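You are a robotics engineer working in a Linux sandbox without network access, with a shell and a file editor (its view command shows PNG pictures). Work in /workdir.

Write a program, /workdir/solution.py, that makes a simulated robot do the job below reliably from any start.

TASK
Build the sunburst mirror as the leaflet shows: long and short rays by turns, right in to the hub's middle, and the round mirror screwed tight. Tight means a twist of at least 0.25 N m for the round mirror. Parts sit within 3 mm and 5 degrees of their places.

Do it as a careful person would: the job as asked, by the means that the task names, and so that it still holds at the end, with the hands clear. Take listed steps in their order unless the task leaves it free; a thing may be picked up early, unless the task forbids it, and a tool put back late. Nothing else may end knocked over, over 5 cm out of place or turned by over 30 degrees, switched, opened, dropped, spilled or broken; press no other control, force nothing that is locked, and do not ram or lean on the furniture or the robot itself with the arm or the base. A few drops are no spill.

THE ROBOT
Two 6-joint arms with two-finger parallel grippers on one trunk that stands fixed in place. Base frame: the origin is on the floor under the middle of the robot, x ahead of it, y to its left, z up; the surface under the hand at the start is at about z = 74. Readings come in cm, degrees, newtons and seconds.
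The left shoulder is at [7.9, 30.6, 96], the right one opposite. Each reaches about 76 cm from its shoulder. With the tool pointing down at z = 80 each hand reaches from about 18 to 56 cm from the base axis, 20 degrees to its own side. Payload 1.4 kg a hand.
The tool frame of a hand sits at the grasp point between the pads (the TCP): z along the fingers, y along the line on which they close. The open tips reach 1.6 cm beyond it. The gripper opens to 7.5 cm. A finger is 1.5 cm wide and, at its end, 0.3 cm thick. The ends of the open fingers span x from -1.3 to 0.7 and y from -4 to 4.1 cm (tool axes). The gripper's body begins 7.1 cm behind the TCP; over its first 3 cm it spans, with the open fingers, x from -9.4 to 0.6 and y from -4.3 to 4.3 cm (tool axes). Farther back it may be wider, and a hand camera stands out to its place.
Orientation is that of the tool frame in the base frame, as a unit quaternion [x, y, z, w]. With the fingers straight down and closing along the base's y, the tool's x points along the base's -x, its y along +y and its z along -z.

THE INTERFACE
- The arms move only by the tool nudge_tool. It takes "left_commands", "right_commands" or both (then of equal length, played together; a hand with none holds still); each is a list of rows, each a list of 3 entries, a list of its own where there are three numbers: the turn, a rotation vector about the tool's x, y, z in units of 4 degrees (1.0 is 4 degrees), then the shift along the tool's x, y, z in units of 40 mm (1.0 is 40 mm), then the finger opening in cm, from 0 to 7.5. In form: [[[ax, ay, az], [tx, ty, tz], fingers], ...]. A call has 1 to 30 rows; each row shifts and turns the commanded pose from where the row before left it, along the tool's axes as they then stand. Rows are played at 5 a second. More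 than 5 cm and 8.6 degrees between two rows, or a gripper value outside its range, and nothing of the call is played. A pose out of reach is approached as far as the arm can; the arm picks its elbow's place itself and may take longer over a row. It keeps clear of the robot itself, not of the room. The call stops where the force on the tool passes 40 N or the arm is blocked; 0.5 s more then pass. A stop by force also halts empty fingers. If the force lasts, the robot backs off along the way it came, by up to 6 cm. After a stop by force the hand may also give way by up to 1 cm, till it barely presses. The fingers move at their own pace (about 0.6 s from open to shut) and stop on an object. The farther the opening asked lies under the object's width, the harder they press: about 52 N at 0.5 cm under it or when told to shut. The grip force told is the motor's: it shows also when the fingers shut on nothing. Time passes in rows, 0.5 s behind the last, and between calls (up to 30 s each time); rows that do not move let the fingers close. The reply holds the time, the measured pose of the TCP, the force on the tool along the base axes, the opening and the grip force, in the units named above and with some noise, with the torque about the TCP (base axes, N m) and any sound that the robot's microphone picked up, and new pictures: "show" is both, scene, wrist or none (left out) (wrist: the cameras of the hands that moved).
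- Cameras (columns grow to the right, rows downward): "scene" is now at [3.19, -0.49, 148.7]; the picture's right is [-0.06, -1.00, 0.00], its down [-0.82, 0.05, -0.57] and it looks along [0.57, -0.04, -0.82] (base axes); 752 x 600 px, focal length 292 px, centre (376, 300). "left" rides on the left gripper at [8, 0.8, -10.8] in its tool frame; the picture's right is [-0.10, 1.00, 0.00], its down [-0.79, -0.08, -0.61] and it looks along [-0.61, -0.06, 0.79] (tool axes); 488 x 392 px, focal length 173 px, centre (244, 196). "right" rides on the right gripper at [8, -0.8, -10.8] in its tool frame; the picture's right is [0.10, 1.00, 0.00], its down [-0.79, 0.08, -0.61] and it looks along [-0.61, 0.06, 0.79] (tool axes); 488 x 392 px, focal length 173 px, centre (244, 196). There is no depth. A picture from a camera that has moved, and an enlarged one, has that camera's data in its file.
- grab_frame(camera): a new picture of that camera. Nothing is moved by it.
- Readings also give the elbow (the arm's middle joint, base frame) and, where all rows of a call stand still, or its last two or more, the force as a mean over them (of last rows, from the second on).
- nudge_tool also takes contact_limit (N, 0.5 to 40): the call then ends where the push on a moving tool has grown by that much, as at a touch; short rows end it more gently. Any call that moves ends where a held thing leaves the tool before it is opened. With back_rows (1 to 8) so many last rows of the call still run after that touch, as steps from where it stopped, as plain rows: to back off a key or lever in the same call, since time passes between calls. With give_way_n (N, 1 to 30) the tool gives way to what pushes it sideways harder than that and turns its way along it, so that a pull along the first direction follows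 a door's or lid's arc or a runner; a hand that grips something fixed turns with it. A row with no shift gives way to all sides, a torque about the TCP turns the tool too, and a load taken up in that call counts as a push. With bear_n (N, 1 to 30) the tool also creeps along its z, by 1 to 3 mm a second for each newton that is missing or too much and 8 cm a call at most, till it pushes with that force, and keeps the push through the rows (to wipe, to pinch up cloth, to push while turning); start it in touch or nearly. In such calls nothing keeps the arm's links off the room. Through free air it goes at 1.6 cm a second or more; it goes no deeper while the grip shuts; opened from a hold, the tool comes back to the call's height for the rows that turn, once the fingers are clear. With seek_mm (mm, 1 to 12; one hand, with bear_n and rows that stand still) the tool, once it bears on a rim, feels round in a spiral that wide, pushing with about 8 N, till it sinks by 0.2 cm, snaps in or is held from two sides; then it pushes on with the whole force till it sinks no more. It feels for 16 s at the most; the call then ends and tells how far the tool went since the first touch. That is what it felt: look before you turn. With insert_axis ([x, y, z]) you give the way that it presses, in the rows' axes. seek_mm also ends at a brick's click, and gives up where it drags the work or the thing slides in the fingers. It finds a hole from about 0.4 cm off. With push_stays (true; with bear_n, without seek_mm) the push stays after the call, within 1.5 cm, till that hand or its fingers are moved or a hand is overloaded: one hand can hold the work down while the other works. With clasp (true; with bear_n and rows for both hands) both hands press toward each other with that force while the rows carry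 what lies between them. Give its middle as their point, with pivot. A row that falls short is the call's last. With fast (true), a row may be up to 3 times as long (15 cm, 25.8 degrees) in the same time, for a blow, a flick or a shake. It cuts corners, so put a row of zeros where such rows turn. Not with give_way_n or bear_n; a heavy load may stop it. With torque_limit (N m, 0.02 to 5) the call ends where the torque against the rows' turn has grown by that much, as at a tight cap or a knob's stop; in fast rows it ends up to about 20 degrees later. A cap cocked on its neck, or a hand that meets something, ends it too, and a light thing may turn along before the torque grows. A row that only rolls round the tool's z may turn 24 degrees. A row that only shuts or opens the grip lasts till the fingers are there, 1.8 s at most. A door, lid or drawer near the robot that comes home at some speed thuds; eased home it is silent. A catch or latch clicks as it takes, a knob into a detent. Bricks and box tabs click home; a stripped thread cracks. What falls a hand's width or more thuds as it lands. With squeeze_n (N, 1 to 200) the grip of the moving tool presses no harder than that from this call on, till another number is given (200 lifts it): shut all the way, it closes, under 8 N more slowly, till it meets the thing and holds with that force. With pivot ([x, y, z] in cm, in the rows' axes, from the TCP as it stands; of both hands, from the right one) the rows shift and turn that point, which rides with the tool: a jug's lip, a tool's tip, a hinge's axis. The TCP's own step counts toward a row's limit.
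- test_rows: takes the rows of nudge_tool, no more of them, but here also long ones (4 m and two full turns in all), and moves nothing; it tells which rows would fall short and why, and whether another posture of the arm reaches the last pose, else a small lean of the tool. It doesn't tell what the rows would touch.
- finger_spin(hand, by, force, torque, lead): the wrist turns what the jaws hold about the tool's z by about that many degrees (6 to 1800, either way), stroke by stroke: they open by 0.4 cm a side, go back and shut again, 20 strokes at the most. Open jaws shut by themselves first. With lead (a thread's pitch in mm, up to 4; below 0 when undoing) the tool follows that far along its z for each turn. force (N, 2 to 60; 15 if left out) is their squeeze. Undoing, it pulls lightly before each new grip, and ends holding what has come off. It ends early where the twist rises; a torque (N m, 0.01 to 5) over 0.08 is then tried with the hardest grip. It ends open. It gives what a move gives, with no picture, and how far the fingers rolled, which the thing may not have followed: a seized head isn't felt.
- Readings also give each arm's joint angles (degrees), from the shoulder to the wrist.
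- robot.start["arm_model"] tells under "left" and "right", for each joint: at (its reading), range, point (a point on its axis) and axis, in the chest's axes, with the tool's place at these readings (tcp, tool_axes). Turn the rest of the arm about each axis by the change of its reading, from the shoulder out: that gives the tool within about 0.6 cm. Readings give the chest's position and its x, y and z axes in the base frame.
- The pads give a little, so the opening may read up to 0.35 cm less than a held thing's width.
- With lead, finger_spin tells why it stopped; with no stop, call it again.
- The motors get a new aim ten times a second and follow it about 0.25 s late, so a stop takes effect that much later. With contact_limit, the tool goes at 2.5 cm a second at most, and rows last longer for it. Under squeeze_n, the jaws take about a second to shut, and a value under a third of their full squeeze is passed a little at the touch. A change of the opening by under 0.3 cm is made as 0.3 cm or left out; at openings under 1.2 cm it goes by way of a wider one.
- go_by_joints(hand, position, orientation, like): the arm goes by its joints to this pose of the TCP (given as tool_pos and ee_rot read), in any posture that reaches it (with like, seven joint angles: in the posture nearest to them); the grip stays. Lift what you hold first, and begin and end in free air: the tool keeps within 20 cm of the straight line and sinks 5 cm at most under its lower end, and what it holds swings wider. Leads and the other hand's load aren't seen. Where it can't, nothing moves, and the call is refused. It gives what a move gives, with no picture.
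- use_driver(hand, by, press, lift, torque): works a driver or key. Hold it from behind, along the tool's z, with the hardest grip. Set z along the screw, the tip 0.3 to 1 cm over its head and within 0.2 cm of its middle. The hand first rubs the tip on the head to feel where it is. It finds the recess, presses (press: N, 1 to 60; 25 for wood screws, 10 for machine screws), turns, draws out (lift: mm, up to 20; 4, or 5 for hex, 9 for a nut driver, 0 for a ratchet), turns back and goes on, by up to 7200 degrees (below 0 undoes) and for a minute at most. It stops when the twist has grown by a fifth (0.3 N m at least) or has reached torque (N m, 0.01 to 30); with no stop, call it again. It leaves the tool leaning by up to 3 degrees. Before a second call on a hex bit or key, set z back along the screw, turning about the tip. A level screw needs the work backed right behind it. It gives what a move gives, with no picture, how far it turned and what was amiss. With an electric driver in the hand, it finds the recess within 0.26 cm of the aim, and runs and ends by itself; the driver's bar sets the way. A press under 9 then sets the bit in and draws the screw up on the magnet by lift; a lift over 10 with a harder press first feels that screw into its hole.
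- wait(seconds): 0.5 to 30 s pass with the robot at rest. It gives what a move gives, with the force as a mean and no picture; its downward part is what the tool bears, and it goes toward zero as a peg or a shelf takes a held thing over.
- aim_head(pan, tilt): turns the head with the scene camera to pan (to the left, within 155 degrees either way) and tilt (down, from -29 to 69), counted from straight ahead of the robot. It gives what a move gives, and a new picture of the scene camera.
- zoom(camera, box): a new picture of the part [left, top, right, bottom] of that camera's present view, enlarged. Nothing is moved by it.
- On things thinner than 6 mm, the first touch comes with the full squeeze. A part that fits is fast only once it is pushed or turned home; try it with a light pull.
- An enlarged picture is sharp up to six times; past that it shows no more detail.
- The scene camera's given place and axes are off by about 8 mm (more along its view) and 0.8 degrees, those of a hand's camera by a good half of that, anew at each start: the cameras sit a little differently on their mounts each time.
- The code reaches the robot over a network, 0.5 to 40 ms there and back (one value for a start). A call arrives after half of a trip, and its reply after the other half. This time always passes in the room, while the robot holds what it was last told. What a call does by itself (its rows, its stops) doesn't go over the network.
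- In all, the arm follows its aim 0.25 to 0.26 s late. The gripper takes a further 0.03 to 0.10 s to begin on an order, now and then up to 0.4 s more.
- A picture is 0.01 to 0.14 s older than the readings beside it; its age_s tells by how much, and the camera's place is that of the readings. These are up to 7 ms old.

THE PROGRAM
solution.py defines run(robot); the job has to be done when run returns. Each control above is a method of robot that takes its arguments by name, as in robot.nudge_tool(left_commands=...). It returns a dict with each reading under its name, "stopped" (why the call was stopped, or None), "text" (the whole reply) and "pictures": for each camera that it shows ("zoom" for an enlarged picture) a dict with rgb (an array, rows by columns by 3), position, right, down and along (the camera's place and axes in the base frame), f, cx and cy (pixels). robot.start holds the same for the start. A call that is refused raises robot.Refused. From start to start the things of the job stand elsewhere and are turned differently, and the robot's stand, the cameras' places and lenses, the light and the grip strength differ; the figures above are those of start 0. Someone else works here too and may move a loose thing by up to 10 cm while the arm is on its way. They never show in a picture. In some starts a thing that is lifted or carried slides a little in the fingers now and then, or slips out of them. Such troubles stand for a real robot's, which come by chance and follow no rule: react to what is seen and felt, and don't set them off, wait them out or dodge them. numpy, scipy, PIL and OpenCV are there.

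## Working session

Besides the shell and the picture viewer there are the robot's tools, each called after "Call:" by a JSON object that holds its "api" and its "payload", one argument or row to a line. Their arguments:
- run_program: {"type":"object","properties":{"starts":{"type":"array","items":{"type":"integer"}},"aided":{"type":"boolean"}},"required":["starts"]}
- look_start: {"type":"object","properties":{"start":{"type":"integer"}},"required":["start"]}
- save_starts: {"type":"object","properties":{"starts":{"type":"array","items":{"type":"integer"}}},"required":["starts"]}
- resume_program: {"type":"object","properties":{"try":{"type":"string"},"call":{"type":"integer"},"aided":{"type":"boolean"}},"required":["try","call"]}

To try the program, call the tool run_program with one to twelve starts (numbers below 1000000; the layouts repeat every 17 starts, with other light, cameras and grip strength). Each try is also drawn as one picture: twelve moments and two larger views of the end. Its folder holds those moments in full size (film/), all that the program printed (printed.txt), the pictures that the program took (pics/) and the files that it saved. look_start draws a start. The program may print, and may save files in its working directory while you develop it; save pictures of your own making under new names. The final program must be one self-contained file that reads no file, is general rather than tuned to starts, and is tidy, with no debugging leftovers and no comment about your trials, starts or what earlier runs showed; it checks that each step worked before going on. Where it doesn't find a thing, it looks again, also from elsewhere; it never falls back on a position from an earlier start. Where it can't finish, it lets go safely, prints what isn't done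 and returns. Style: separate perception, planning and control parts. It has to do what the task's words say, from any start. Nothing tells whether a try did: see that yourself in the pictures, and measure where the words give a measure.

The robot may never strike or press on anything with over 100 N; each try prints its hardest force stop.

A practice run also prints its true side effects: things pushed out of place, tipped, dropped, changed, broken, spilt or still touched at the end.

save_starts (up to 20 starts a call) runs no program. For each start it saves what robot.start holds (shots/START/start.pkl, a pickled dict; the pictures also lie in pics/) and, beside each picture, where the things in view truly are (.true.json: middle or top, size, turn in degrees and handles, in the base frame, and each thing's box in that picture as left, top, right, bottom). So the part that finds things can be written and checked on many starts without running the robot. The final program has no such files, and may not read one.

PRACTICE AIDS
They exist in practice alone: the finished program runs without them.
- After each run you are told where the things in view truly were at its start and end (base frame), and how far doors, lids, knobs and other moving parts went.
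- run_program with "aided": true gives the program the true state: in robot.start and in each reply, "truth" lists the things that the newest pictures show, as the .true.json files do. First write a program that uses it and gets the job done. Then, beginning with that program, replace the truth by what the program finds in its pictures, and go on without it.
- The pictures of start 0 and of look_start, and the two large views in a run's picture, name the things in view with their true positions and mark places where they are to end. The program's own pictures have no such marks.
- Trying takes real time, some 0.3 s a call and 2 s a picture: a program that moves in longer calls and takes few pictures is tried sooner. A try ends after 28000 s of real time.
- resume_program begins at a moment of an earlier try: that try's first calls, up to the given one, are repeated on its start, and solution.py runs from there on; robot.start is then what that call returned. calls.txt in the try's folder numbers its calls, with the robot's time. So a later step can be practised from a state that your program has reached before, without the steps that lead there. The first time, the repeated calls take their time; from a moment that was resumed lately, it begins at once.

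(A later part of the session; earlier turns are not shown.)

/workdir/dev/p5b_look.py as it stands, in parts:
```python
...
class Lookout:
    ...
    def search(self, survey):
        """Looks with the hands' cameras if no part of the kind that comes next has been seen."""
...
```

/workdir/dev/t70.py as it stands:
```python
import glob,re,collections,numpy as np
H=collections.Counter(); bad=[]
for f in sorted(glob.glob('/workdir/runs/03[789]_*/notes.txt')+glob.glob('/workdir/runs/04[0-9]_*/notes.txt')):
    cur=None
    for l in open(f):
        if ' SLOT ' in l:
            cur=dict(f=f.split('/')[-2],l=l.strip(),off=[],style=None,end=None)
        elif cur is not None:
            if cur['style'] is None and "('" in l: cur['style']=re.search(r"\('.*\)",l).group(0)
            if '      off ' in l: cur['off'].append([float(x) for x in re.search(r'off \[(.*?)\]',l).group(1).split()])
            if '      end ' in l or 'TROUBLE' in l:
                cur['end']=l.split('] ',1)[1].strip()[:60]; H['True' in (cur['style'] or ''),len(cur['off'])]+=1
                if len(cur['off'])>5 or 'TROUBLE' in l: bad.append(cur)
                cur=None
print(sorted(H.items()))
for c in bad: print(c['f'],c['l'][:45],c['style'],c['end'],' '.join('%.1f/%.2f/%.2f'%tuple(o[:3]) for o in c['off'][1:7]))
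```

View /workdir/runs/044_start48/film.png

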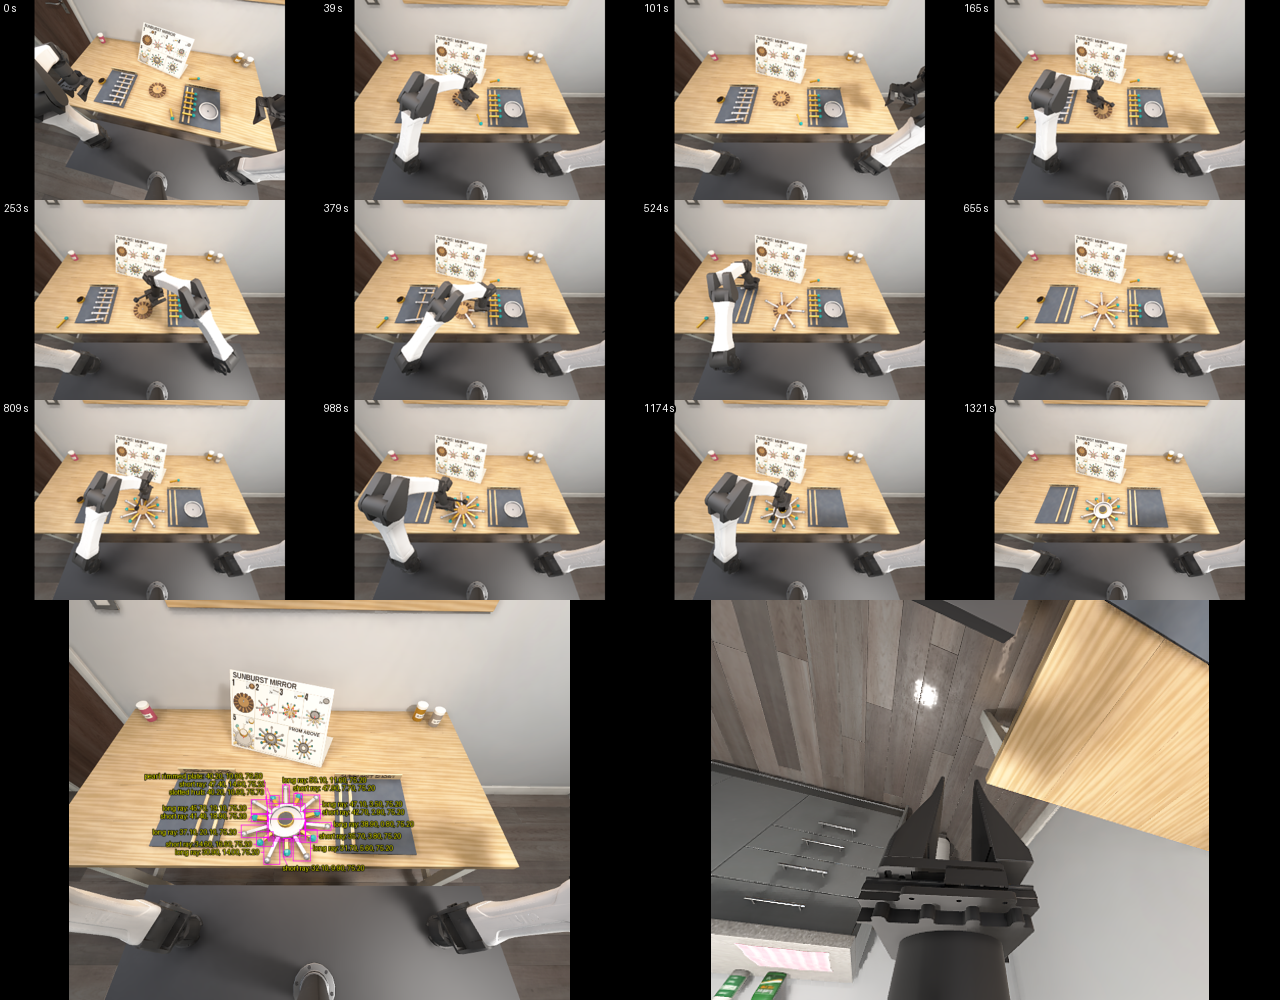

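```bash
cd /workdir/dev; python3 - <<'E'
import glob,re
for f in sorted(glob.glob('/workdir/runs/044_*/notes.txt')):
    L=open(f).read().splitlines()
    print(f.split('/')[-2], len(L), L[-1][:200])
    for l in L:
        if re.search('TROUBLE|RESTS|CHECK|check|gaps',l): print('   ',l[:220])
E
python3 t70.py | grep -v '^0[34][0-3789]_' 
```

```text
044_start45 513 [728 1163s v187] TRUE hub [36.4, 6.3, 75.7] -44.00 gaps 85:-0.07 163:0.06 -69:-0.02 8:0.07 -171:-0.08 59:0.05 -120:-0.00 -146:-0.07 -18:0.06 -94:0.02 34:-0.03 -43:0.01 137:-0.06 111:-0.07
    [3 10s v-1] checkpoint 3
    [8 10s v4] TRUE hub [30.2, 5.9, 75.6] -41.00 gaps 
    [44 94s v22] checkpoint 44
    [49 94s v27] TRUE hub [30.2, 5.9, 75.6] -41.00 gaps 
    [62 123s v28] checkpoint 62
    [67 123s v33] TRUE hub [36.6, 6.3, 75.6] -41.00 gaps 
    [107 220s v53] checkpoint 107
    [112 220s v58] TRUE hub [36.6, 6.3, 75.6] -41.00 gaps 
    [132 256s v63]    check [ 0.03 -0.08  0.01 -0.05  0.05 -0.16] 0.94 356
    [132 256s v63] TRUE hub [36.5, 6.3, 75.6] -41.00 gaps 36:0.04
    [155 294s v68]    check [-0.05 -0.13 -0.02  0.03 -0.04 -0.02] 0.92 432
    [155 294s v68] TRUE hub [36.5, 6.3, 75.6] -41.00 gaps -118:-0.01 36:0.04
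    [184 338s v74]    check [-0.1  -0.09 -0.03  0.03  0.05 -0.14] 0.93 541
    [184 338s v74] TRUE hub [36.5, 6.3, 75.6] -41.00 gaps -118:-0.01 -15:-0.05 36:0.04
    [212 378s v80]    check [-0.19 -0.14 -0.06  0.13  0.06 -0.11] 0.94 630
    [212 378s v80] TRUE hub [36.5, 6.3, 75.6] -41.00 gaps -67:-0.09 -118:-0.01 -15:-0.05 36:0.04
    [233 416s v85]    check [ 0.14 -0.2  -0.03 -0.12  0.04 -0.22] 0.93 563
    [233 416s v85] TRUE hub [36.5, 6.4, 75.6] -42.00 gaps -67:-0.04 -170:0.05 -118:-0.01 -16:-0.02 36:-0.02
    [250 445s v88]      RESTS 0.45
    [263 460s v92]    check [ 0.12 -0.17 -0.07 -0.08 -0.19 -0.21] 0.88 615
    [263 460s v92] TRUE hub [36.5, 6.4, 75.6] -42.00 gaps -67:-0.04 -171:-0.07 -118:-0.01 -16:-0.02 36:-0.02 138:0.02
    [293 498s v99]    check [ 0.18 -0.04 -0.09 -0.29 -0.17 -0.1 ] 0.91 748
    [293 498s v99] TRUE hub [36.5, 6.4, 75.6] -42.00 gaps 87:0.01 -67:-0.04 -170:-0.05 -118:-0.01 -16:-0.02 36:-0.02 138:0.02
    [293 498s v99] checkpoint 293
    [298 498s v104] TRUE hub [36.5, 6.4, 75.6] -42.00 gaps 87:0.01 -67:-0.04 -170:-0.05 -118:-0.01 -16:-0.02 36:-0.02 138:0.02
    [319 535s v109]    check [ 0.22 -0.   -0.1  -0.4  -0.5  -0.02] 0.84 788
    [319 535s v109] TRUE hub [36.5, 6.4, 75.6] -42.00 gaps 87:0.01 -67:-0.04 -171:0.03 -119:0.04 -16:-0.02 36:-0.02 -43:-0.06 138:0.02
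    [342 574s v114]    check [-0.01 -0.18 -0.09 -0.28 -0.29 -0.13] 0.86 856
    [342 574s v114] TRUE hub [36.5, 6.4, 75.6] -42.00 gaps 87:0.01 -67:-0.04 10:0.02 -171:0.03 -119:0.04 -16:-0.02 36:-0.02 -43:-0.06 138:0.02
    [371 619s v120]    check [ 0.15  0.13 -0.14 -0.33 -0.14 -0.21] 0.87 900
    [371 619s v120] TRUE hub [36.5, 6.4, 75.6] -42.00 gaps 87:0.01 -67:-0.04 10:0.02 -170:0.05 -118:-0.01 -145:-0.02 -16:-0.02 36:-0.02 -43:-0.06 138:0.02
    [399 663s v126]    check [ 0.27  0.17 -0.15 -0.23 -0.24 -0.27] 0.87 972
    [399 663s v126] TRUE hub [36.5, 6.4, 75.6] -42.00 gaps 87:0.01 -67:-0.04 10:0.02 -170:0.05 -118:-0.01 -145:-0.02 -16:-0.02 -93:0.02 36:-0.02 -43:-0.06 138:0.02
    [427 707s v132]    check [ 0.22 -0.05 -0.16 -0.19  0.16  0.01] 0.89 1080
    [427 707s v132] TRUE hub [36.5, 6.4, 75.6] -42.00 gaps 87:0.01 -67:-0.04 10:0.02 -170:0.05 62:-0.01 -118:-0.01 -145:-0.02 -16:-0.02 -93:0.02 36:-0.02 -43:-0.06 138:0.02
    [455 752s v138]    check [-0.07  0.14 -0.17 -0.32  0.07  0.25] 0.90 1133
    [455 752s v138] TRUE hub [36.4, 6.4, 75.6] -41.00 gaps 87:0.02 -67:0.00 10:0.12 -170:-0.05 62:-0.01 -118:-0.06 -144:-0.04 -16:0.07 -93:0.01 36:0.06 -42:0.01 138:-0.13 113:-0.05
    [488 802s v145]    check [ 0.16  0.06 -0.19 -0.29 -0.03  0.27] 0.88 1136
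    [488 802s v145] TRUE hub [36.4, 6.4, 75.6] -41.00 gaps 87:0.01 165:0.19 -67:0.00 10:0.12 -170:-0.05 62:-0.01 -118:-0.06 -144:-0.04 -16:0.07 -93:0.01 36:0.06 -42:0.01 138:-0.13 113:-0.05
    [488 802s v145] checkpoint 488
    [493 802s v150] TRUE hub [36.4, 6.4, 75.6] -41.00 gaps 87:0.01 165:0.19 -67:0.00 10:0.12 -170:-0.05 62:-0.01 -118:-0.06 -144:-0.04 -16:0.07 -93:0.01 36:0.06 -42:0.01 138:-0.13 113:-0.05
    [494 802s v151]    check [ 0.06  0.   -0.15 -0.29 -0.05  0.  ] 0.91 1278
    [494 802s v151] TRUE hub [36.4, 6.4, 75.6] -41.00 gaps 87:0.01 165:0.19 -67:0.00 10:0.12 -170:-0.05 62:-0.01 -118:-0.06 -144:-0.04 -16:0.07 -93:0.01 36:0.06 -42:0.01 138:-0.13 113:-0.05
    [496 810s v152]    check [-0.13  0.04 -0.11 -0.15 -0.12 -0.09] 0.84 468
    [508 826s v153]    check [ 0.13 -0.04 -0.14 -0.29  0.    0.08] 0.91 1261
    [511 835s v154]    check [ 0.09  0.07 -0.02 -0.13 -0.07  0.1 ] 0.84 557
    [511 835s v154] TRUE hub [36.4, 6.4, 75.6] -41.00 gaps 87:0.01 165:0.10 -67:0.00 10:0.12 -170:-0.05 62:-0.01 -118:-0.06 -144:-0.04 -16:0.07 -93:0.01 36:0.06 -42:0.01 138:-0.13 113:-0.05
    [513 838s v155]    check [-0.14  0.1  -0.09 -0.21 -0.06  0.13] 0.87 478
    [525 854s v156]    check [ 0.08 -0.12 -0.09 -0.11  0.1  -0.64] 0.92 1271
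    [528 863s v157]    check [-0.02  0.02  0.02 -0.21 -0.19 -0.11] 0.86 670
    [530 868s v158]    check [ 0.05  0.    0.08 -0.03 -0.52  0.25] 0.87 589
    [530 868s v158] TRUE hub [36.5, 6.4, 75.6] -42.00 gaps 87:0.01 164:0.12 -67:-0.04 10:0.02 -171:0.03 62:-0.01 -119:0.04 -145:-0.02 -16:-0.02 -93:0.02 36:-0.02 -43:-0.06 138:0.02 113:0.05
    [557 914s v163] checkpoint 557
    [562 914s v168] TRUE hub [36.5, 6.4, 75.6] -42.00 gaps 87:0.01 164:0.12 -67:-0.04 10:0.02 -171:0.03 62:-0.01 -119:0.04 -145:-0.02 -16:-0.02 -93:0.02 36:-0.02 -43:-0.06 138:0.02 113:0.05
    [563 914s v169]    check [ 0.07  0.01 -0.16 -0.08  0.08 -0.01] 0.94 980
    [563 914s v169] TRUE hub [36.5, 6.4, 75.6] -42.00 gaps 87:0.01 164:0.12 -67:-0.04 10:0.02 -171:0.03 62:-0.01 -119:0.04 -145:-0.02 -16:-0.02 -93:0.02 36:-0.02 -43:-0.06 138:0.02 113:0.05
    [722 1163s v181] checkpoint 722
    [727 1163s v186] TRUE hub [36.4, 6.3, 75.7] -44.00 gaps 85:-0.07 163:0.06 -69:-0.02 8:0.07 -171:-0.08 59:0.05 -120:-0.00 -146:-0.07 -18:0.06 -94:0.02 34:-0.03 -43:0.01 137:-0.06 111:-0.07
    [728 1163s v187]    check [ 0.08  0.   -0.19  0.13  0.1  -0.01] 0.93 964
    [728 1163s v187] TRUE hub [36.4, 6.3, 75.7] -44.00 gaps 85:-0.07 163:0.06 -69:-0.02 8:0.07 -171:-0.08 59:0.05 -120:-0.00 -146:-0.07 -18:0.06 -94:0.02 34:-0.03 -43:0.01 137:-0.06 111:-0.07
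044_start48 554 [819 1319s v196] TRUE hub [40.2, 10.6, 75.7] 30.00 gaps 160:0.00 133:0.01 -150:-0.04 82:0.19 57:0.22 31:0.19 -46:0.00 -21:0.03 -98:-0.01 -123:-0.05 6:0.05 -72:-0.10 108:0.09 -175:-0.07
    [3 8s v-1] checkpoint 3
    [8 8s v4] TRUE hub [51.2, 13.1, 75.6] 35.00 gaps 
    [48 104s v24] checkpoint 48
    [53 104s v29] TRUE hub [51.2, 13.1, 75.6] 35.00 gaps 
    [69 145s v30] checkpoint 69
    [74 145s v35] TRUE hub [51.2, 13.1, 75.6] 35.00 gaps 
    [85 174s v36] checkpoint 85
    [90 174s v41] TRUE hub [41.1, 10.9, 75.6] 35.00 gaps 
    [130 274s v61] checkpoint 130
    [135 274s v66] TRUE hub [41.1, 10.9, 75.6] 35.00 gaps 
    [159 319s v71]    check [-0.01 -0.18 -0.    0.    0.09 -0.26] 0.94 352
    [159 319s v71] TRUE hub [41.1, 10.9, 75.6] 34.00 gaps -146:-0.11
    [181 351s v76]    check [ 0.14 -0.12  0.   -0.08  0.13 -0.11] 0.91 416
    [181 351s v76] TRUE hub [41.1, 10.9, 75.6] 34.00 gaps -146:-0.03 61:0.08
    [208 392s v82]    check [-0.01 -0.22 -0.03  0.04  0.06 -0.41] 0.87 434
    [208 392s v82] TRUE hub [41.0, 11.0, 75.6] 34.00 gaps -145:-0.05 60:0.05 -95:-0.07
    [239 434s v88]    check [-0.02 -0.22 -0.    0.01  0.13 -0.02] 0.87 482
    [239 434s v88] TRUE hub [41.0, 11.0, 75.6] 34.00 gaps -145:-0.05 60:0.13 -95:-0.07 9:0.03
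    [270 478s v94]    check [-0.02 -0.11 -0.03  0.2   0.2  -0.09] 0.91 620
    [270 478s v94] TRUE hub [41.0, 11.1, 75.6] 34.00 gaps -145:0.09 60:-0.00 -44:-0.07 -95:0.03 9:-0.08
    [292 512s v99]    check [ 0.29 -0.08 -0.06  0.17 -0.01  0.04] 0.91 600
    [292 512s v99] TRUE hub [41.0, 11.0, 75.6] 34.00 gaps 162:0.06 -146:0.03 61:0.08 -43:-0.14 -95:-0.07 9:-0.07
    [323 557s v104]    check [ 0.18 -0.24 -0.05  0.1  -0.07  0.03] 0.86 650
    [323 557s v104] TRUE hub [40.9, 11.0, 75.6] 35.00 gaps 162:-0.03 -145:-0.05 60:0.13 -43:-0.06 -94:-0.08 9:0.03 111:0.30
    [323 557s v104] checkpoint 323
    [328 557s v109] TRUE hub [40.9, 11.0, 75.6] 35.00 gaps 162:-0.03 -145:-0.05 60:0.13 -43:-0.06 -94:-0.08 9:0.03 111:0.30
    [370 614s v117]    check [ 0.31 -0.05 -0.08  0.23 -0.05  0.26] 0.84 719
    [370 614s v117] TRUE hub [40.9, 11.1, 75.6] 35.00 gaps 163:-0.06 -145:0.00 60:0.05 -43:0.08 -94:0.02 9:0.01 -68:0.10 111:0.20
    [392 655s v122]    check [ 0.2   0.14 -0.11  0.39 -0.16  0.22] 0.83 770
    [392 655s v122] TRUE hub [40.9, 11.0, 75.6] 35.00 gaps 162:-0.03 -145:-0.05 60:0.13 -43:0.01 -94:-0.08 -120:0.09 9:0.03 -68:0.01 111:0.30
    [417 696s v127]    check [ 0.17 -0.21 -0.13  0.44 -0.26 -0.03] 0.85 837
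    [417 696s v127] TRUE hub [40.9, 11.0, 75.6] 35.00 gaps 162:-0.03 137:0.01 -145:-0.05 60:0.13 -43:0.01 -94:-0.08 -120:0.09 9:0.03 -68:0.01 111:0.30
    [439 736s v132]    check [ 0.14 -0.16 -0.14  0.48 -0.23  0.  ] 0.83 884
    [439 736s v132] TRUE hub [40.9, 11.1, 75.6] 35.00 gaps 163:-0.06 137:-0.06 -145:0.00 60:0.05 34:-0.07 -43:0.08 -94:0.02 -119:0.17 9:0.01 -68:0.10 111:0.20
    [462 776s v137]    check [ 0.26 -0.14 -0.13  0.54 -0.21 -0.05] 0.82 930
    [462 776s v137] TRUE hub [40.9, 11.1, 75.6] 35.00 gaps 164:0.00 138:0.01 -145:0.00 87:-0.09 60:-0.00 35:-0.02 -43:0.01 -94:0.02 -119:0.17 9:0.01 -68:0.10 112:0.24
    [491 821s v142]    check [ 0.07 -0.23 -0.14  0.61 -0.19  0.33] 0.81 966
    [491 821s v142] TRUE hub [40.9, 11.1, 75.6] 35.00 gaps 164:0.00 138:0.01 -145:0.00 87:-0.09 60:-0.00 35:-0.02 -43:0.01 -16:0.03 -94:0.02 -119:0.17 9:0.01 -68:0.10 112:0.24
    [554 917s v151]    check [ 0.24  0.15 -0.15  0.5  -0.19  0.32] 0.80 969
    [556 923s v152]    check [-0.17 -0.02 -0.11  0.02 -0.17  0.09] 0.84 541
    [558 928s v153]    check [ 0.09 -0.01  0.13  0.14 -0.13  0.31] 0.84 538
    [558 928s v153] TRUE hub [40.9, 11.0, 75.6] 36.00 gaps 164:0.00 138:0.01 -145:0.00 87:0.01 61:0.08 36:0.04 -42:-0.06 -16:0.00 -93:0.02 -119:0.04 9:0.03 -68:0.01 112:0.24 -170:0.14
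    [559 934s v153] checkpoint 559
    [564 934s v158] TRUE hub [40.9, 11.0, 75.6] 36.00 gaps 164:0.00 138:0.01 -145:0.00 87:0.01 61:0.08 36:0.04 -42:-0.06 -16:0.00 -93:0.02 -119:0.04 9:0.03 -68:0.01 112:0.24 -170:0.14
    [565 934s v159]    check [ 0.06 -0.   -0.12  0.47 -0.13 -0.11] 0.82 1131
    [568 943s v160]    check [-0.25 -0.01 -0.09  0.18 -0.15  0.3 ] 0.84 569
    [570 948s v161]    check [ 0.22  0.05  0.1   0.15 -0.07  0.14] 0.84 544
    [570 948s v161] TRUE hub [40.9, 11.0, 75.6] 36.00 gaps 164:0.00 138:0.01 -145:0.00 87:0.01 61:0.08 36:0.04 -42:-0.06 -16:0.00 -93:0.02 -119:0.04 9:0.03 -68:0.01 112:0.24 -170:0.14
    [572 954s v162]    check [-0.23  0.   -0.04 -0.09 -0.24 -0.36] 0.86 530
    [587 974s v163]    check [ 0.2  -0.07 -0.04  0.01 -0.52  0.01] 0.80 1090
    [590 982s v164]    check [-0.14  0.07 -0.1   0.2  -0.22  0.3 ] 0.82 556
    [592 988s v165]    check [ 0.15 -0.01  0.08  0.07 -0.21  0.16] 0.83 540
    [592 988s v165] TRUE hub [40.9, 11.0, 75.6] 36.00 gaps 164:0.00 138:0.01 -145:0.00 87:0.01 61:0.08 36:0.04 -42:-0.06 -16:0.00 -93:0.02 -119:0.04 9:0.03 -68:0.01 113:0.28 -170:0.14
    [594 994s v166]    check [-0.2  -0.03 -0.06 -0.04 -0.34 -0.31] 0.87 527
    [608 1012s v167]    check [ 0.19 -0.03 -0.04 -0.07 -0.54 -0.13] 0.80 1089
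    [608 1012s v167] TRUE hub [40.9, 11.0, 75.6] 36.00 gaps 164:0.00 138:0.01 -145:0.00 87:0.01 61:0.08 36:0.04 -42:-0.06 -16:0.00 -93:0.02 -119:0.04 9:0.03 -68:0.01 113:0.22 -170:0.14
    [639 1059s v172] checkpoint 639
    [644 1059s v177] TRUE hub [40.9, 11.0, 75.6] 36.00 gaps 164:0.00 138:0.01 -145:0.00 87:0.01 61:0.08 36:0.04 -42:-0.06 -16:0.00 -93:0.02 -119:0.04 9:0.03 -68:0.01 113:0.22 -170:0.14
    [645 1059s v178]    check [ 0.1   0.01 -0.18  0.35  0.13 -0.01] 0.84 863
    [645 1059s v178] TRUE hub [40.9, 11.0, 75.6] 36.00 gaps 164:0.00 138:0.01 -145:0.00 87:0.01 61:0.08 36:0.04 -42:-0.06 -16:0.00 -93:0.02 -119:0.04 9:0.03 -68:0.01 113:0.22 -170:0.14
    [813 1319s v190] checkpoint 813
    [818 1319s v195] TRUE hub [40.2, 10.6, 75.7] 30.00 gaps 160:0.00 133:0.01 -150:-0.04 82:0.19 57:0.22 31:0.19 -46:0.00 -21:0.03 -98:-0.01 -123:-0.05 6:0.05 -72:-0.10 108:0.09 -175:-0.07
    [819 1319s v196]    check [ 0.09  0.02 -0.19 -0.01  0.04 -0.05] 0.87 868
    [819 1319s v196] TRUE hub [40.2, 10.6, 75.7] 30.00 gaps 160:0.00 133:0.01 -150:-0.04 82:0.19 57:0.22 31:0.19 -46:0.00 -21:0.03 -98:-0.01 -123:-0.05 6:0.05 -72:-0.10 108:0.09 -175:-0.07
044_start55 478 [769 1214s v185] TRUE hub [36.4, 6.6, 75.7] 71.00 gaps -31:0.01 -57:0.04 -83:0.08 149:-0.04 72:-0.00 -6:0.04 175:-0.06 46:0.00 20:0.00 -160:-0.01 -134:-0.07 98:-0.03 123:-0.08 -108:0.02
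    [3 10s v-1] checkpoint 3
    [8 10s v4] TRUE hub [41.5, 10.7, 75.6] 77.00 gaps 
    [48 105s v24] checkpoint 48
    [53 105s v29] TRUE hub [41.5, 10.7, 75.6] 77.00 gaps 
    [67 136s v30] checkpoint 67
    [72 136s v35] TRUE hub [37.1, 6.3, 75.6] 76.00 gaps 
    [112 234s v55] checkpoint 112
    [117 234s v60] TRUE hub [37.1, 6.3, 75.6] 76.00 gaps 
    [139 272s v65]    check [ 0.08 -0.07  0.02  0.09  0.09  0.26] 0.96 333
    [139 272s v65] TRUE hub [37.0, 6.4, 75.6] 77.00 gaps 26:0.03
    [175 318s v74]    check [ 0.17 -0.05  0.01 -0.05  0.09 -0.02] 0.95 420
    [175 318s v74] TRUE hub [37.0, 6.4, 75.6] 78.00 gaps 78:-0.07 26:0.03
    [205 363s v79]    check [-0.07 -0.2  -0.02 -0.09 -0.06 -0.58] 0.91 450
    [208 371s v80]    check [-0.01 -0.04 -0.08 -0.17  0.05  0.04] 0.96 330
    [208 371s v80] TRUE hub [37.0, 6.4, 75.6] 77.00 gaps 78:0.02 26:0.03 -128:-0.08
    [250 426s v88]    check [-0.12 -0.11 -0.03  0.07  0.02 -0.23] 0.94 571
    [250 426s v88] TRUE hub [37.0, 6.5, 75.6] 77.00 gaps -77:0.05 78:-0.07 26:-0.02 -128:0.00
    [280 470s v94]    check [ 0.18 -0.2  -0.01 -0.06 -0.02 -0.19] 0.86 518
    [280 470s v94] TRUE hub [37.0, 6.5, 75.6] 77.00 gaps -77:0.05 78:-0.07 179:0.00 26:-0.02 -128:0.06
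    [316 522s v100]    check [ 0.03  0.01 -0.02 -0.04 -0.06  0.04] 0.87 596
    [316 522s v100] TRUE hub [37.0, 6.5, 75.6] 77.00 gaps -77:0.05 78:-0.07 179:0.00 26:-0.02 -128:0.06 129:-0.01
    [347 565s v106]    check [-0.17 -0.11 -0.   -0.04  0.1   0.01] 0.94 798
    [347 565s v106] TRUE hub [36.9, 6.5, 75.6] 77.00 gaps -25:-0.06 -77:-0.03 77:0.05 179:0.00 26:0.03 -128:0.00 128:0.00
    [347 565s v106] checkpoint 347
    [352 565s v111] TRUE hub [36.9, 6.5, 75.6] 77.00 gaps -25:-0.06 -77:-0.03 77:0.05 179:0.00 26:0.03 -128:0.00 128:0.00
    [376 608s v116]    check [-0.01 -0.14 -0.02  0.02  0.11  0.16] 0.85 746
    [376 608s v116] TRUE hub [36.9, 6.6, 75.6] 78.00 gaps -26:-0.02 -77:0.07 78:-0.07 1:0.00 180:-0.00 26:-0.02 -128:0.08 129:-0.01
    [405 653s v122]    check [ 0.16  0.15 -0.04 -0.31  0.01 -0.71] 0.89 796
    [405 653s v122] TRUE hub [36.9, 6.6, 75.6] 77.00 gaps -26:-0.02 -77:0.07 77:0.05 1:0.00 179:0.00 26:-0.02 -154:-0.06 -128:0.08 128:0.06
    [431 697s v127]    check [ 0.16 -0.14 -0.06 -0.29 -0.08 -0.3 ] 0.81 802
    [431 697s v127] TRUE hub [36.9, 6.7, 75.6] 78.00 gaps -26:-0.02 -77:0.17 78:-0.07 1:0.00 180:-0.00 53:-0.06 26:-0.02 -153:0.07 -128:0.08 129:-0.01
    [461 746s v132]    check [ 0.1   0.1  -0.02 -0.27 -0.05  0.42] 0.79 794
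    [461 746s v132] TRUE hub [36.9, 6.7, 75.6] 78.00 gaps -26:-0.02 -77:0.17 155:0.17 78:-0.07 1:0.00 -179:0.00 53:-0.06 26:-0.02 -153:0.07 -127:0.16 129:-0.01
< truncated lines 161-226 >
... 7.2, 75.6] 42.00 gaps 16:0.17 -10:0.12 169:-0.03 42:0.30 -139:-0.05 -112:-0.08 118:0.03 -164:-0.10 67:0.09 144:-0.04 -35:0.00 -61:-0.10 -87:-0.09 93:0.01
    [555 916s v158] checkpoint 555
    [560 916s v163] TRUE hub [37.7, 7.2, 75.6] 42.00 gaps 16:0.17 -10:0.12 169:-0.03 42:0.30 -139:-0.05 -112:-0.08 118:0.03 -164:-0.10 67:0.09 144:-0.04 -35:0.00 -61:-0.10 -87:-0.09 93:0.01
    [561 916s v164]    check [ 0.05  0.01 -0.1   0.27 -0.06 -0.  ] 0.85 1167
    [561 916s v164] TRUE hub [37.7, 7.2, 75.6] 42.00 gaps 16:0.17 -10:0.12 169:-0.03 42:0.30 -139:-0.05 -112:-0.08 118:0.03 -164:-0.10 67:0.09 144:-0.04 -35:0.00 -61:-0.10 -87:-0.09 93:0.01
    [563 924s v165]    check [-0.23 -0.11  0.    0.08 -0.3   0.47] 0.84 457
    [575 941s v166]    check [ 0.22  0.11 -0.11  0.3   0.12 -0.44] 0.89 1227
    [575 941s v166] TRUE hub [37.8, 7.2, 75.6] 42.00 gaps 16:0.07 -10:0.02 170:0.06 42:0.01 -139:0.02 -113:-0.05 118:0.08 -164:0.00 67:0.09 144:0.04 -36:-0.02 -62:-0.15 -88:-0.09 93:0.02
    [608 990s v171] checkpoint 608
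    [613 990s v176] TRUE hub [37.8, 7.2, 75.6] 42.00 gaps 16:0.07 -10:0.02 170:0.06 42:0.01 -139:0.02 -113:-0.05 118:0.08 -164:0.00 67:0.09 144:0.04 -36:-0.02 -62:-0.01 -88:-0.09 93:0.02
    [614 990s v177]    check [ 0.08  0.03 -0.17  0.28 -0.01  0.01] 0.92 952
    [614 990s v177] TRUE hub [37.8, 7.2, 75.6] 42.00 gaps 16:0.07 -10:0.02 170:0.06 42:0.01 -139:0.02 -113:-0.05 118:0.08 -164:0.00 67:0.09 144:0.04 -36:-0.02 -62:-0.01 -88:-0.09 93:0.02
    [777 1241s v190] checkpoint 777
    [782 1241s v195] TRUE hub [37.5, 7.0, 75.7] 39.00 gaps 14:0.09 -12:-0.02 168:-0.07 40:-0.03 -140:-0.03 -115:-0.06 116:0.03 -166:-0.07 65:0.12 141:-0.02 -37:0.02 -63:-0.02 -89:0.00 91:0.00
    [783 1241s v196]    check [ 0.06  0.03 -0.13 -0.01  0.2  -0.  ] 0.94 969
    [783 1241s v196] TRUE hub [37.5, 7.0, 75.7] 39.00 gaps 14:0.09 -12:-0.02 168:-0.07 40:-0.03 -140:-0.03 -115:-0.06 116:0.03 -166:-0.07 65:0.12 141:-0.02 -37:0.02 -63:-0.02 -89:0.00 91:0.00
044_start58 540 [782 1253s v202] TRUE hub [36.9, -2.8, 75.7] -44.00 gaps -69:0.07 163:-0.04 -18:0.06 -146:0.01 85:0.03 8:-0.03 -171:-0.08 59:0.05 136:-0.07 -95:0.03 34:0.11 111:-0.07 -120:-0.00 -44:0.08
    [3 10s v-1] checkpoint 3
    [8 10s v4] TRUE hub [46.7, -1.4, 75.6] -41.00 gaps 
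    [50 106s v24] checkpoint 50
    [55 106s v29] TRUE hub [46.7, -1.4, 75.6] -41.00 gaps 
    [70 141s v30] checkpoint 70
    [75 141s v35] TRUE hub [37.4, -2.7, 75.6] -41.00 gaps 
    [117 240s v55] checkpoint 117
    [122 240s v60] TRUE hub [37.4, -2.7, 75.6] -41.00 gaps 
    [142 277s v65]    check [ 0.09 -0.04  0.   -0.14  0.1   0.16] 0.94 357
    [142 277s v65] TRUE hub [37.4, -2.7, 75.6] -40.00 gaps 37:-0.04
    [176 326s v72]    check [-0.07 -0.14 -0.04 -0.04 -0.01 -0.05] 0.95 440
    [176 326s v72] TRUE hub [37.3, -2.7, 75.6] -41.00 gaps 36:0.04 -118:-0.06
    [204 367s v78]    check [-0.01 -0.17  0.01 -0.03  0.06 -0.13] 0.95 465
    [207 376s v79]    check [-0.22  0.11  0.04 -0.12  0.33  0.18] 0.95 350
    [209 380s v80]    check [ 0.1  -0.01  0.16  0.15  0.15 -0.01] 0.94 240
    [209 380s v80] TRUE hub [37.3, -2.6, 75.6] -41.00 gaps 139:-0.05 36:-0.02 -118:0.03
    [232 424s v85]    check [ 0.09 -0.16 -0.01 -0.22  0.06  0.06] 0.96 577
    [232 424s v85] TRUE hub [37.3, -2.6, 75.6] -41.00 gaps 88:-0.09 139:-0.05 36:-0.02 -118:0.03
    [257 463s v91]    check [ 0.14 -0.19 -0.06 -0.36 -0.05 -0.05] 0.93 580
    [257 463s v91] TRUE hub [37.3, -2.6, 75.6] -41.00 gaps 88:0.01 -170:-0.05 139:-0.05 36:-0.02 -118:-0.01
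    [282 508s v96]    check [ 0.3  -0.14 -0.06 -0.15  0.04 -0.23] 0.94 676
    [282 508s v96] TRUE hub [37.3, -2.6, 75.6] -41.00 gaps -67:-0.04 88:0.01 -170:-0.05 139:-0.05 36:-0.02 -118:-0.01
    [307 551s v101]    check [ 0.29 -0.08 -0.05 -0.36 -0.03 -0.13] 0.81 580
    [307 551s v101] TRUE hub [37.3, -2.7, 75.6] -42.00 gaps -67:-0.04 -16:0.00 88:0.01 -171:0.03 138:0.02 36:0.04 -118:-0.01
    [307 551s v101] checkpoint 307
    [312 551s v106] TRUE hub [37.3, -2.7, 75.6] -42.00 gaps -67:-0.04 -16:0.00 88:0.01 -171:0.03 138:0.02 36:0.04 -118:-0.01
    [335 594s v111]    check [ 0.28  0.04 -0.1  -0.35  0.1   0.  ] 0.90 739
    [335 594s v111] TRUE hub [37.2, -2.7, 75.6] -41.00 gaps -67:0.00 -16:0.00 88:0.01 -170:-0.05 138:0.02 36:0.12 113:-0.05 -118:-0.06
    [364 636s v117]    check [ 0.22 -0.08 -0.17 -0.4   0.23  0.12] 0.88 797
    [364 636s v117] TRUE hub [37.2, -2.7, 75.6] -41.00 gaps -67:0.00 -16:0.00 88:0.01 -170:-0.05 62:-0.01 138:0.02 36:0.04 113:-0.05 -118:-0.06
    [390 673s v123]    check [ 0.18 -0.09 -0.12 -0.96  0.29 -0.43] 0.88 849
    [390 673s v123] TRUE hub [37.2, -2.7, 75.6] -42.00 gaps -67:0.00 -16:0.00 88:0.01 9:-0.10 -170:-0.05 62:-0.01 138:0.02 36:0.06 113:-0.05 -118:-0.01
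    [415 714s v129]    check [ 0.36  0.12 -0.15 -0.98  0.2  -0.49] 0.88 858
    [415 714s v129] TRUE hub [37.2, -2.7, 75.6] -42.00 gaps -67:0.00 -16:0.00 88:0.01 9:-0.10 -170:0.05 62:-0.01 138:0.02 -93:0.01 36:0.06 113:-0.05 -118:-0.01
    [446 764s v135]    check [ 0.48  0.04 -0.16 -1.07  0.05 -0.17] 0.87 898
    [449 772s v136]    check [-0.29  0.02 -0.07 -0.3   0.15  0.18] 0.92 644
    [451 775s v137]    check [0.11 0.09 0.12 0.29 0.12 0.23] 0.88 545
    [451 775s v137] TRUE hub [37.2, -2.7, 75.6] -42.00 gaps -67:0.00 -16:0.00 -144:0.40 88:0.01 9:-0.10 -170:0.05 62:-0.01 138:0.02 -93:0.01 36:0.06 113:-0.05 -118:-0.01
    [475 811s v141]      RESTS 0.45
    [506 844s v148]    check [ 0.49 -0.09 -0.11 -0.86 -0.1   0.02] 0.86 906
    [506 844s v148] TRUE hub [37.2, -2.7, 75.6] -41.00 gaps -67:0.00 164:0.00 -16:0.00 -144:0.32 88:0.01 9:-0.10 -170:0.05 62:-0.06 139:-0.05 -93:0.01 36:-0.02 114:-0.01 -118:0.08
    [538 887s v159]    check [ 0.24 -0.1  -0.21 -0.72  0.51 -0.16] 0.83 1001
    [538 887s v159] TRUE hub [37.2, -2.7, 75.6] -41.00 gaps -67:0.00 164:0.00 -16:0.00 -144:0.32 88:0.01 9:-0.10 -170:0.05 62:-0.06 139:-0.05 -93:0.01 36:-0.02 114:-0.01 -118:0.08 -42:0.01
    [538 887s v159] checkpoint 538
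    [543 887s v164] TRUE hub [37.2, -2.7, 75.6] -41.00 gaps -67:0.00 164:0.00 -16:0.00 -144:0.32 88:0.01 9:-0.10 -170:0.05 62:-0.06 139:-0.05 -93:0.01 36:-0.02 114:-0.01 -118:0.08 -42:0.01
    [544 887s v165]    check [ 0.1  -0.02 -0.21 -0.65  0.51  0.06] 0.87 1152
    [547 897s v166]    check [-0.27  0.11 -0.03 -0.53 -0.01  0.21] 0.88 654
    [547 897s v166] TRUE hub [37.2, -2.7, 75.6] -41.00 gaps -67:0.00 164:0.00 -16:0.00 -144:0.32 88:0.01 9:-0.10 -170:0.05 62:-0.06 139:-0.05 -93:0.01 36:-0.02 114:-0.01 -118:0.08 -42:0.01
    [552 914s v167]    check [ 0.13 -0.09 -0.07  0.13  0.12 -0.32] 0.87 427
    [563 932s v168]    check [ 0.14 -0.02 -0.21 -0.6   0.56  0.14] 0.87 1154
    [563 932s v168] TRUE hub [37.2, -2.7, 75.6] -41.00 gaps -67:0.00 164:0.00 -16:0.00 -145:0.12 88:0.01 9:-0.10 -170:0.05 62:-0.06 139:-0.05 -93:0.01 36:-0.02 114:-0.01 -118:0.08 -42:0.01
    [594 977s v175] checkpoint 594
    [599 977s v180] TRUE hub [37.2, -2.7, 75.6] -41.00 gaps -67:0.00 164:0.00 -16:0.00 -145:0.12 88:0.01 9:-0.10 -170:0.05 62:-0.06 139:-0.05 -93:0.01 36:-0.02 114:-0.01 -118:0.08 -42:0.01
    [600 977s v181]    check [ 0.03 -0.01 -0.06 -0.18  0.41 -0.  ] 0.86 864
    [600 977s v181] TRUE hub [37.2, -2.7, 75.6] -41.00 gaps -67:0.00 164:0.00 -16:0.00 -145:0.12 88:0.01 9:-0.10 -170:0.05 62:-0.06 139:-0.05 -93:0.01 36:-0.02 114:-0.01 -118:0.08 -42:0.01
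    [603 987s v182]    check [-0.02  0.05 -0.07  0.07 -0.05 -0.34] 0.89 261
    [618 1008s v183]    check [ 0.02 -0.05 -0.08 -0.25  0.46  0.28] 0.87 874
    [618 1008s v183] TRUE hub [37.2, -2.7, 75.6] -41.00 gaps -67:0.00 164:0.00 -16:0.00 -144:0.04 88:0.01 9:-0.10 -170:0.05 62:-0.06 139:-0.05 -93:0.01 36:-0.02 114:-0.01 -118:0.08 -42:0.01
    [776 1253s v196] checkpoint 776
    [781 1253s v201] TRUE hub [36.9, -2.8, 75.7] -44.00 gaps -69:0.07 163:-0.04 -18:0.06 -146:0.01 85:0.03 8:-0.03 -171:-0.08 59:0.05 136:-0.07 -95:0.03 34:0.11 111:-0.07 -120:-0.00 -44:0.08
    [782 1253s v202]    check [ 0.06 -0.01 -0.14  0.    0.33  0.  ] 0.88 884
    [782 1253s v202] TRUE hub [36.9, -2.8, 75.7] -44.00 gaps -69:0.07 163:-0.04 -18:0.06 -146:0.01 85:0.03 8:-0.03 -171:-0.08 59:0.05 136:-0.07 -95:0.03 34:0.11 111:-0.07 -120:-0.00 -44:0.08
044_start64 450 [747 1142s v157] TRUE hub [45.3, 1.9, 75.7] -116.00 gaps -89:0.00 39:0.05 168:0.02 -167:0.02 65:0.03 -64:0.03 116:-0.02 91:0.00 -141:0.05 142:0.00 14:-0.13 -115:-0.01 -38:0.00 -13:-0.10
    [3 9s v-1] checkpoint 3
    [8 9s v4] TRUE hub [47.8, 5.0, 75.6] -114.00 gaps 
    [50 105s v24] checkpoint 50
    [55 105s v29] TRUE hub [47.8, 5.0, 75.6] -114.00 gaps 
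    [68 136s v30] checkpoint 68
    [73 136s v35] TRUE hub [45.6, 1.8, 75.6] -113.00 gaps 
    [95 174s v40]    check [ 0.14 -0.09 -0.01 -0.18  0.07 -0.2 ] 0.89 333
    [95 174s v40] TRUE hub [45.5, 1.9, 75.6] -112.00 gaps 67:0.28
    [115 206s v43]      RESTS 0.25
    [128 224s v47]    check [ 0.01 -0.23 -0.06 -0.23 -0.01 -0.29] 0.89 421
    [128 224s v47] TRUE hub [45.5, 1.9, 75.6] -113.00 gaps 67:0.28 -139:-0.05
    [158 267s v53]    check [ 0.22 -0.21 -0.   -0.14  0.04 -0.59] 0.86 464
    [158 267s v53] TRUE hub [45.5, 2.0, 75.6] -113.00 gaps 170:-0.05 67:0.18 -138:0.02
    [184 308s v58]    check [ 0.19 -0.1  -0.02 -0.13 -0.06 -0.65] 0.82 491
    [184 308s v58] TRUE hub [45.5, 2.0, 75.6] -114.00 gaps 170:-0.05 67:0.22 118:-0.06 -138:0.02
    [213 352s v63]    check [-0.08 -0.18 -0.04 -0.05 -0.07 -0.09] 0.83 532
    [213 352s v63] TRUE hub [45.5, 2.0, 75.6] -114.00 gaps -88:0.00 169:-0.03 67:0.22 118:-0.06 -139:-0.05
    [236 388s v68]    check [ 0.03 -0.2   0.   -0.07 -0.05 -0.04] 0.88 658
    [236 388s v68] TRUE hub [45.5, 2.0, 75.6] -113.00 gaps -88:0.00 169:-0.03 67:0.18 118:-0.01 -139:-0.05 16:0.17
    [259 428s v74]    check [-0.02 -0.23 -0.01 -0.08  0.06 -0.03] 0.88 762
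    [259 428s v74] TRUE hub [45.5, 2.0, 75.6] -113.00 gaps -88:0.01 169:-0.03 67:0.18 118:-0.01 -139:-0.05 16:0.17 -36:-0.02
    [259 428s v74] checkpoint 259
    [264 428s v79] TRUE hub [45.5, 2.0, 75.6] -113.00 gaps -88:0.01 169:-0.03 67:0.18 118:-0.01 -139:-0.05 16:0.17 -36:-0.02
    [293 476s v85]    check [ 0.06 -0.18 -0.03 -0.11  0.18 -0.05] 0.86 812
    [293 476s v85] TRUE hub [45.5, 2.1, 75.6] -113.00 gaps -88:0.11 42:-0.05 170:0.05 67:0.09 118:-0.01 -138:0.02 16:0.07 -36:-0.02
    [320 522s v90]    check [-0.1   0.22 -0.03 -0.09  0.05 -0.01] 0.84 830
    [320 522s v90] TRUE hub [45.4, 2.1, 75.6] -113.00 gaps -87:0.11 42:-0.05 171:-0.07 67:0.13 118:-0.01 -138:-0.06 145:-0.02 16:0.17 -36:0.06
    [343 556s v95]    check [-0.04  0.11 -0.12  0.16  0.52  0.11] 0.87 946
    [343 556s v95] TRUE hub [45.4, 2.0, 75.6] -113.00 gaps -88:0.01 42:0.01 170:-0.05 67:0.22 -62:0.21 118:0.08 -139:-0.05 144:0.04 16:0.17 -36:-0.02
    [370 600s v101]    check [ 0.02  0.29 -0.13  0.21  0.66 -0.36] 0.86 958
    [370 600s v101] TRUE hub [45.4, 2.0, 75.6] -113.00 gaps -88:-0.09 42:0.01 170:-0.05 -164:-0.10 67:0.22 -61:0.12 118:0.03 -138:0.02 144:-0.04 16:0.17 -36:-0.02
    [396 643s v106]    check [ 0.24  0.55 -0.16  0.21  0.26 -0.43] 0.84 970
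    [396 643s v106] TRUE hub [45.4, 2.1, 75.6] -113.00 gaps -88:0.01 42:-0.05 170:-0.05 -164:0.00 67:0.13 -62:0.16 118:-0.01 -138:0.02 145:-0.02 15:0.14 -113:0.62 -36:0.04
    [425 690s v111]    check [-0.01  0.18 -0.13  0.26  0.03  0.15] 0.84 1013
    [425 690s v111] TRUE hub [45.3, 2.1, 75.6] -113.00 gaps -87:0.01 41:0.02 171:-0.07 -164:0.03 67:0.13 -62:0.21 118:-0.06 93:-0.09 -138:-0.06 145:-0.10 15:0.27 -113:0.58 -36:0.06
    [459 737s v117]    check [ 0.02  0.09 -0.13  0.07 -0.03  0.04] 0.85 1079
    [459 737s v117] TRUE hub [45.3, 2.0, 75.6] -113.00 gaps -87:-0.09 42:0.09 170:-0.05 -164:0.00 67:0.22 -61:0.12 118:0.03 93:0.01 -138:0.02 144:-0.04 15:0.27 -113:0.49 -36:0.06 -10:0.04
    [459 737s v117] checkpoint 459
    [464 737s v122] TRUE hub [45.3, 2.0, 75.6] -113.00 gaps -87:-0.09 42:0.09 170:-0.05 -164:0.00 67:0.22 -61:0.12 118:0.03 93:0.01 -138:0.02 144:-0.04 15:0.27 -113:0.49 -36:0.06 -10:0.04
    [465 737s v123]    check [ 0.07  0.02 -0.13  0.12  0.04  0.02] 0.88 1144
    [465 737s v123] TRUE hub [45.3, 2.0, 75.6] -113.00 gaps -87:-0.09 42:0.09 170:-0.05 -164:0.00 67:0.22 -61:0.12 118:0.03 93:0.01 -138:0.02 144:-0.04 15:0.27 -113:0.49 -36:0.06 -10:0.04
    [468 748s v124]    check [-0.02  0.09 -0.05  0.18 -0.42  0.04] 0.95 616
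    [482 763s v125]    check [-0.11 -0.05 -0.02 -0.21 -0.11  0.04] 0.86 416
    [496 783s v126]    check [ 0.07 -0.2  -0.08 -0.33  0.   -0.33] 0.87 507
    [517 815s v127]    check [-0.1   0.15 -0.07 -0.36 -0.08  0.32] 0.87 412
    [528 832s v128]    check [ 0.14  0.01 -0.13  0.05  0.07 -0.12] 0.87 1136
    [528 832s v128] TRUE hub [45.3, 2.0, 75.6] -113.00 gaps -87:0.01 42:0.09 170:-0.05 -164:0.00 67:-0.04 -62:-0.06 118:0.03 93:0.01 -138:0.02 144:-0.04 15:-0.05 -114:-0.01 -36:0.06 -10:0.04
    [560 878s v133] checkpoint 560
    [565 878s v138] TRUE hub [45.3, 2.0, 75.6] -113.00 gaps -88:0.01 42:0.09 170:-0.05 -164:0.00 67:-0.04 -62:-0.06 118:0.03 93:0.01 -138:0.02 144:-0.04 15:-0.05 -114:-0.01 -36:-0.02 -10:0.04
    [566 878s v139]    check [ 0.03  0.01 -0.06  0.23  0.61  0.03] 0.87 865
    [566 878s v139] TRUE hub [45.3, 2.0, 75.6] -113.00 gaps -88:0.01 42:0.09 170:-0.05 -164:0.00 67:-0.04 -62:-0.06 118:0.03 93:0.01 -138:0.02 144:-0.04 15:-0.05 -114:-0.01 -36:-0.02 -10:0.04
    [741 1142s v151] checkpoint 741
    [746 1142s v156] TRUE hub [45.3, 1.9, 75.7] -116.00 gaps -89:0.00 39:0.05 168:0.02 -167:0.02 65:0.03 -64:0.03 116:-0.02 91:0.00 -141:0.05 142:0.00 14:-0.13 -115:-0.01 -38:0.00 -13:-0.10
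    [747 1142s v157]    check [ 0.07  0.02 -0.12  0.27  0.24  0.02] 0.93 939
    [747 1142s v157] TRUE hub [45.3, 1.9, 75.7] -116.00 gaps -89:0.00 39:0.05 168:0.02 -167:0.02 65:0.03 -64:0.03 116:-0.02 91:0.00 -141:0.05 142:0.00 14:-0.13 -115:-0.01 -38:0.00 -13:-0.10
[((False, 0), 8), ((False, 1), 3), ((False, 2), 186), ((False, 3), 114), ((False, 4), 16), ((False, 5), 9), ((False, 6), 6), ((False, 7), 4), ((False, 8), 3), ((False, 11), 1), ((False, 12), 1), ((True, 0), 7), ((True, 1), 2), ((True, 2), 72), ((True, 3), 78), ((True, 4), 11), ((True, 5), 6), ((True, 6), 1), ((True, 7), 1), ((True, 9), 1), ((True, 10), 1), ((True, 11), 1), ((True, 12), 5)]
044_start55 [139 272s v65] SLOT 3 long 77.96 ('left', False, 0.0, 0.0) end [-0.06 -0.06  0.07  0.07 -0.24  0.15] 0.4/-0.17/1.11 0.4/0.14/0.52 0.3/0.12/0.55 0.2/0.10/0.59 0.5/-0.10/0.86
044_start57 [191 348s v76] SLOT 9 long -138.61 ('left', False, 8.0, 0.0) end [-0.2   0.12  0.22 -0.17  0.19  0.01] 0.6/0.21/1.05 0.5/0.26/1.08 0.5/0.19/1.02 0.5/0.24/1.05 0.8/0.40/1.41 0.7/0.24/1.02
044_start58 [451 775s v137] SLOT 6 short 163.24 ('right', True, -20.0, 0.0) end [-0.17  0.05  0.16  0.46 -0.17  0.23] 0.4/-0.31/1.30 0.5/-0.15/0.72 0.9/-0.25/1.26 0.7/-0.38/1.34 0.6/-0.44/1.44 0.6/-0.35/1.50
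044_start58 [506 844s v148] SLOT 12 short -42.71 ('right', False, 0.0, 0.0) end [-0.01  0.16  0.28  0.26 -0.37 -0.22] 0.5/0.19/0.95 0.6/0.18/0.94 0.6/0.18/0.94 0.6/0.18/0.94 0.6/0.18/0.94 0.6/0.18/0.94
```

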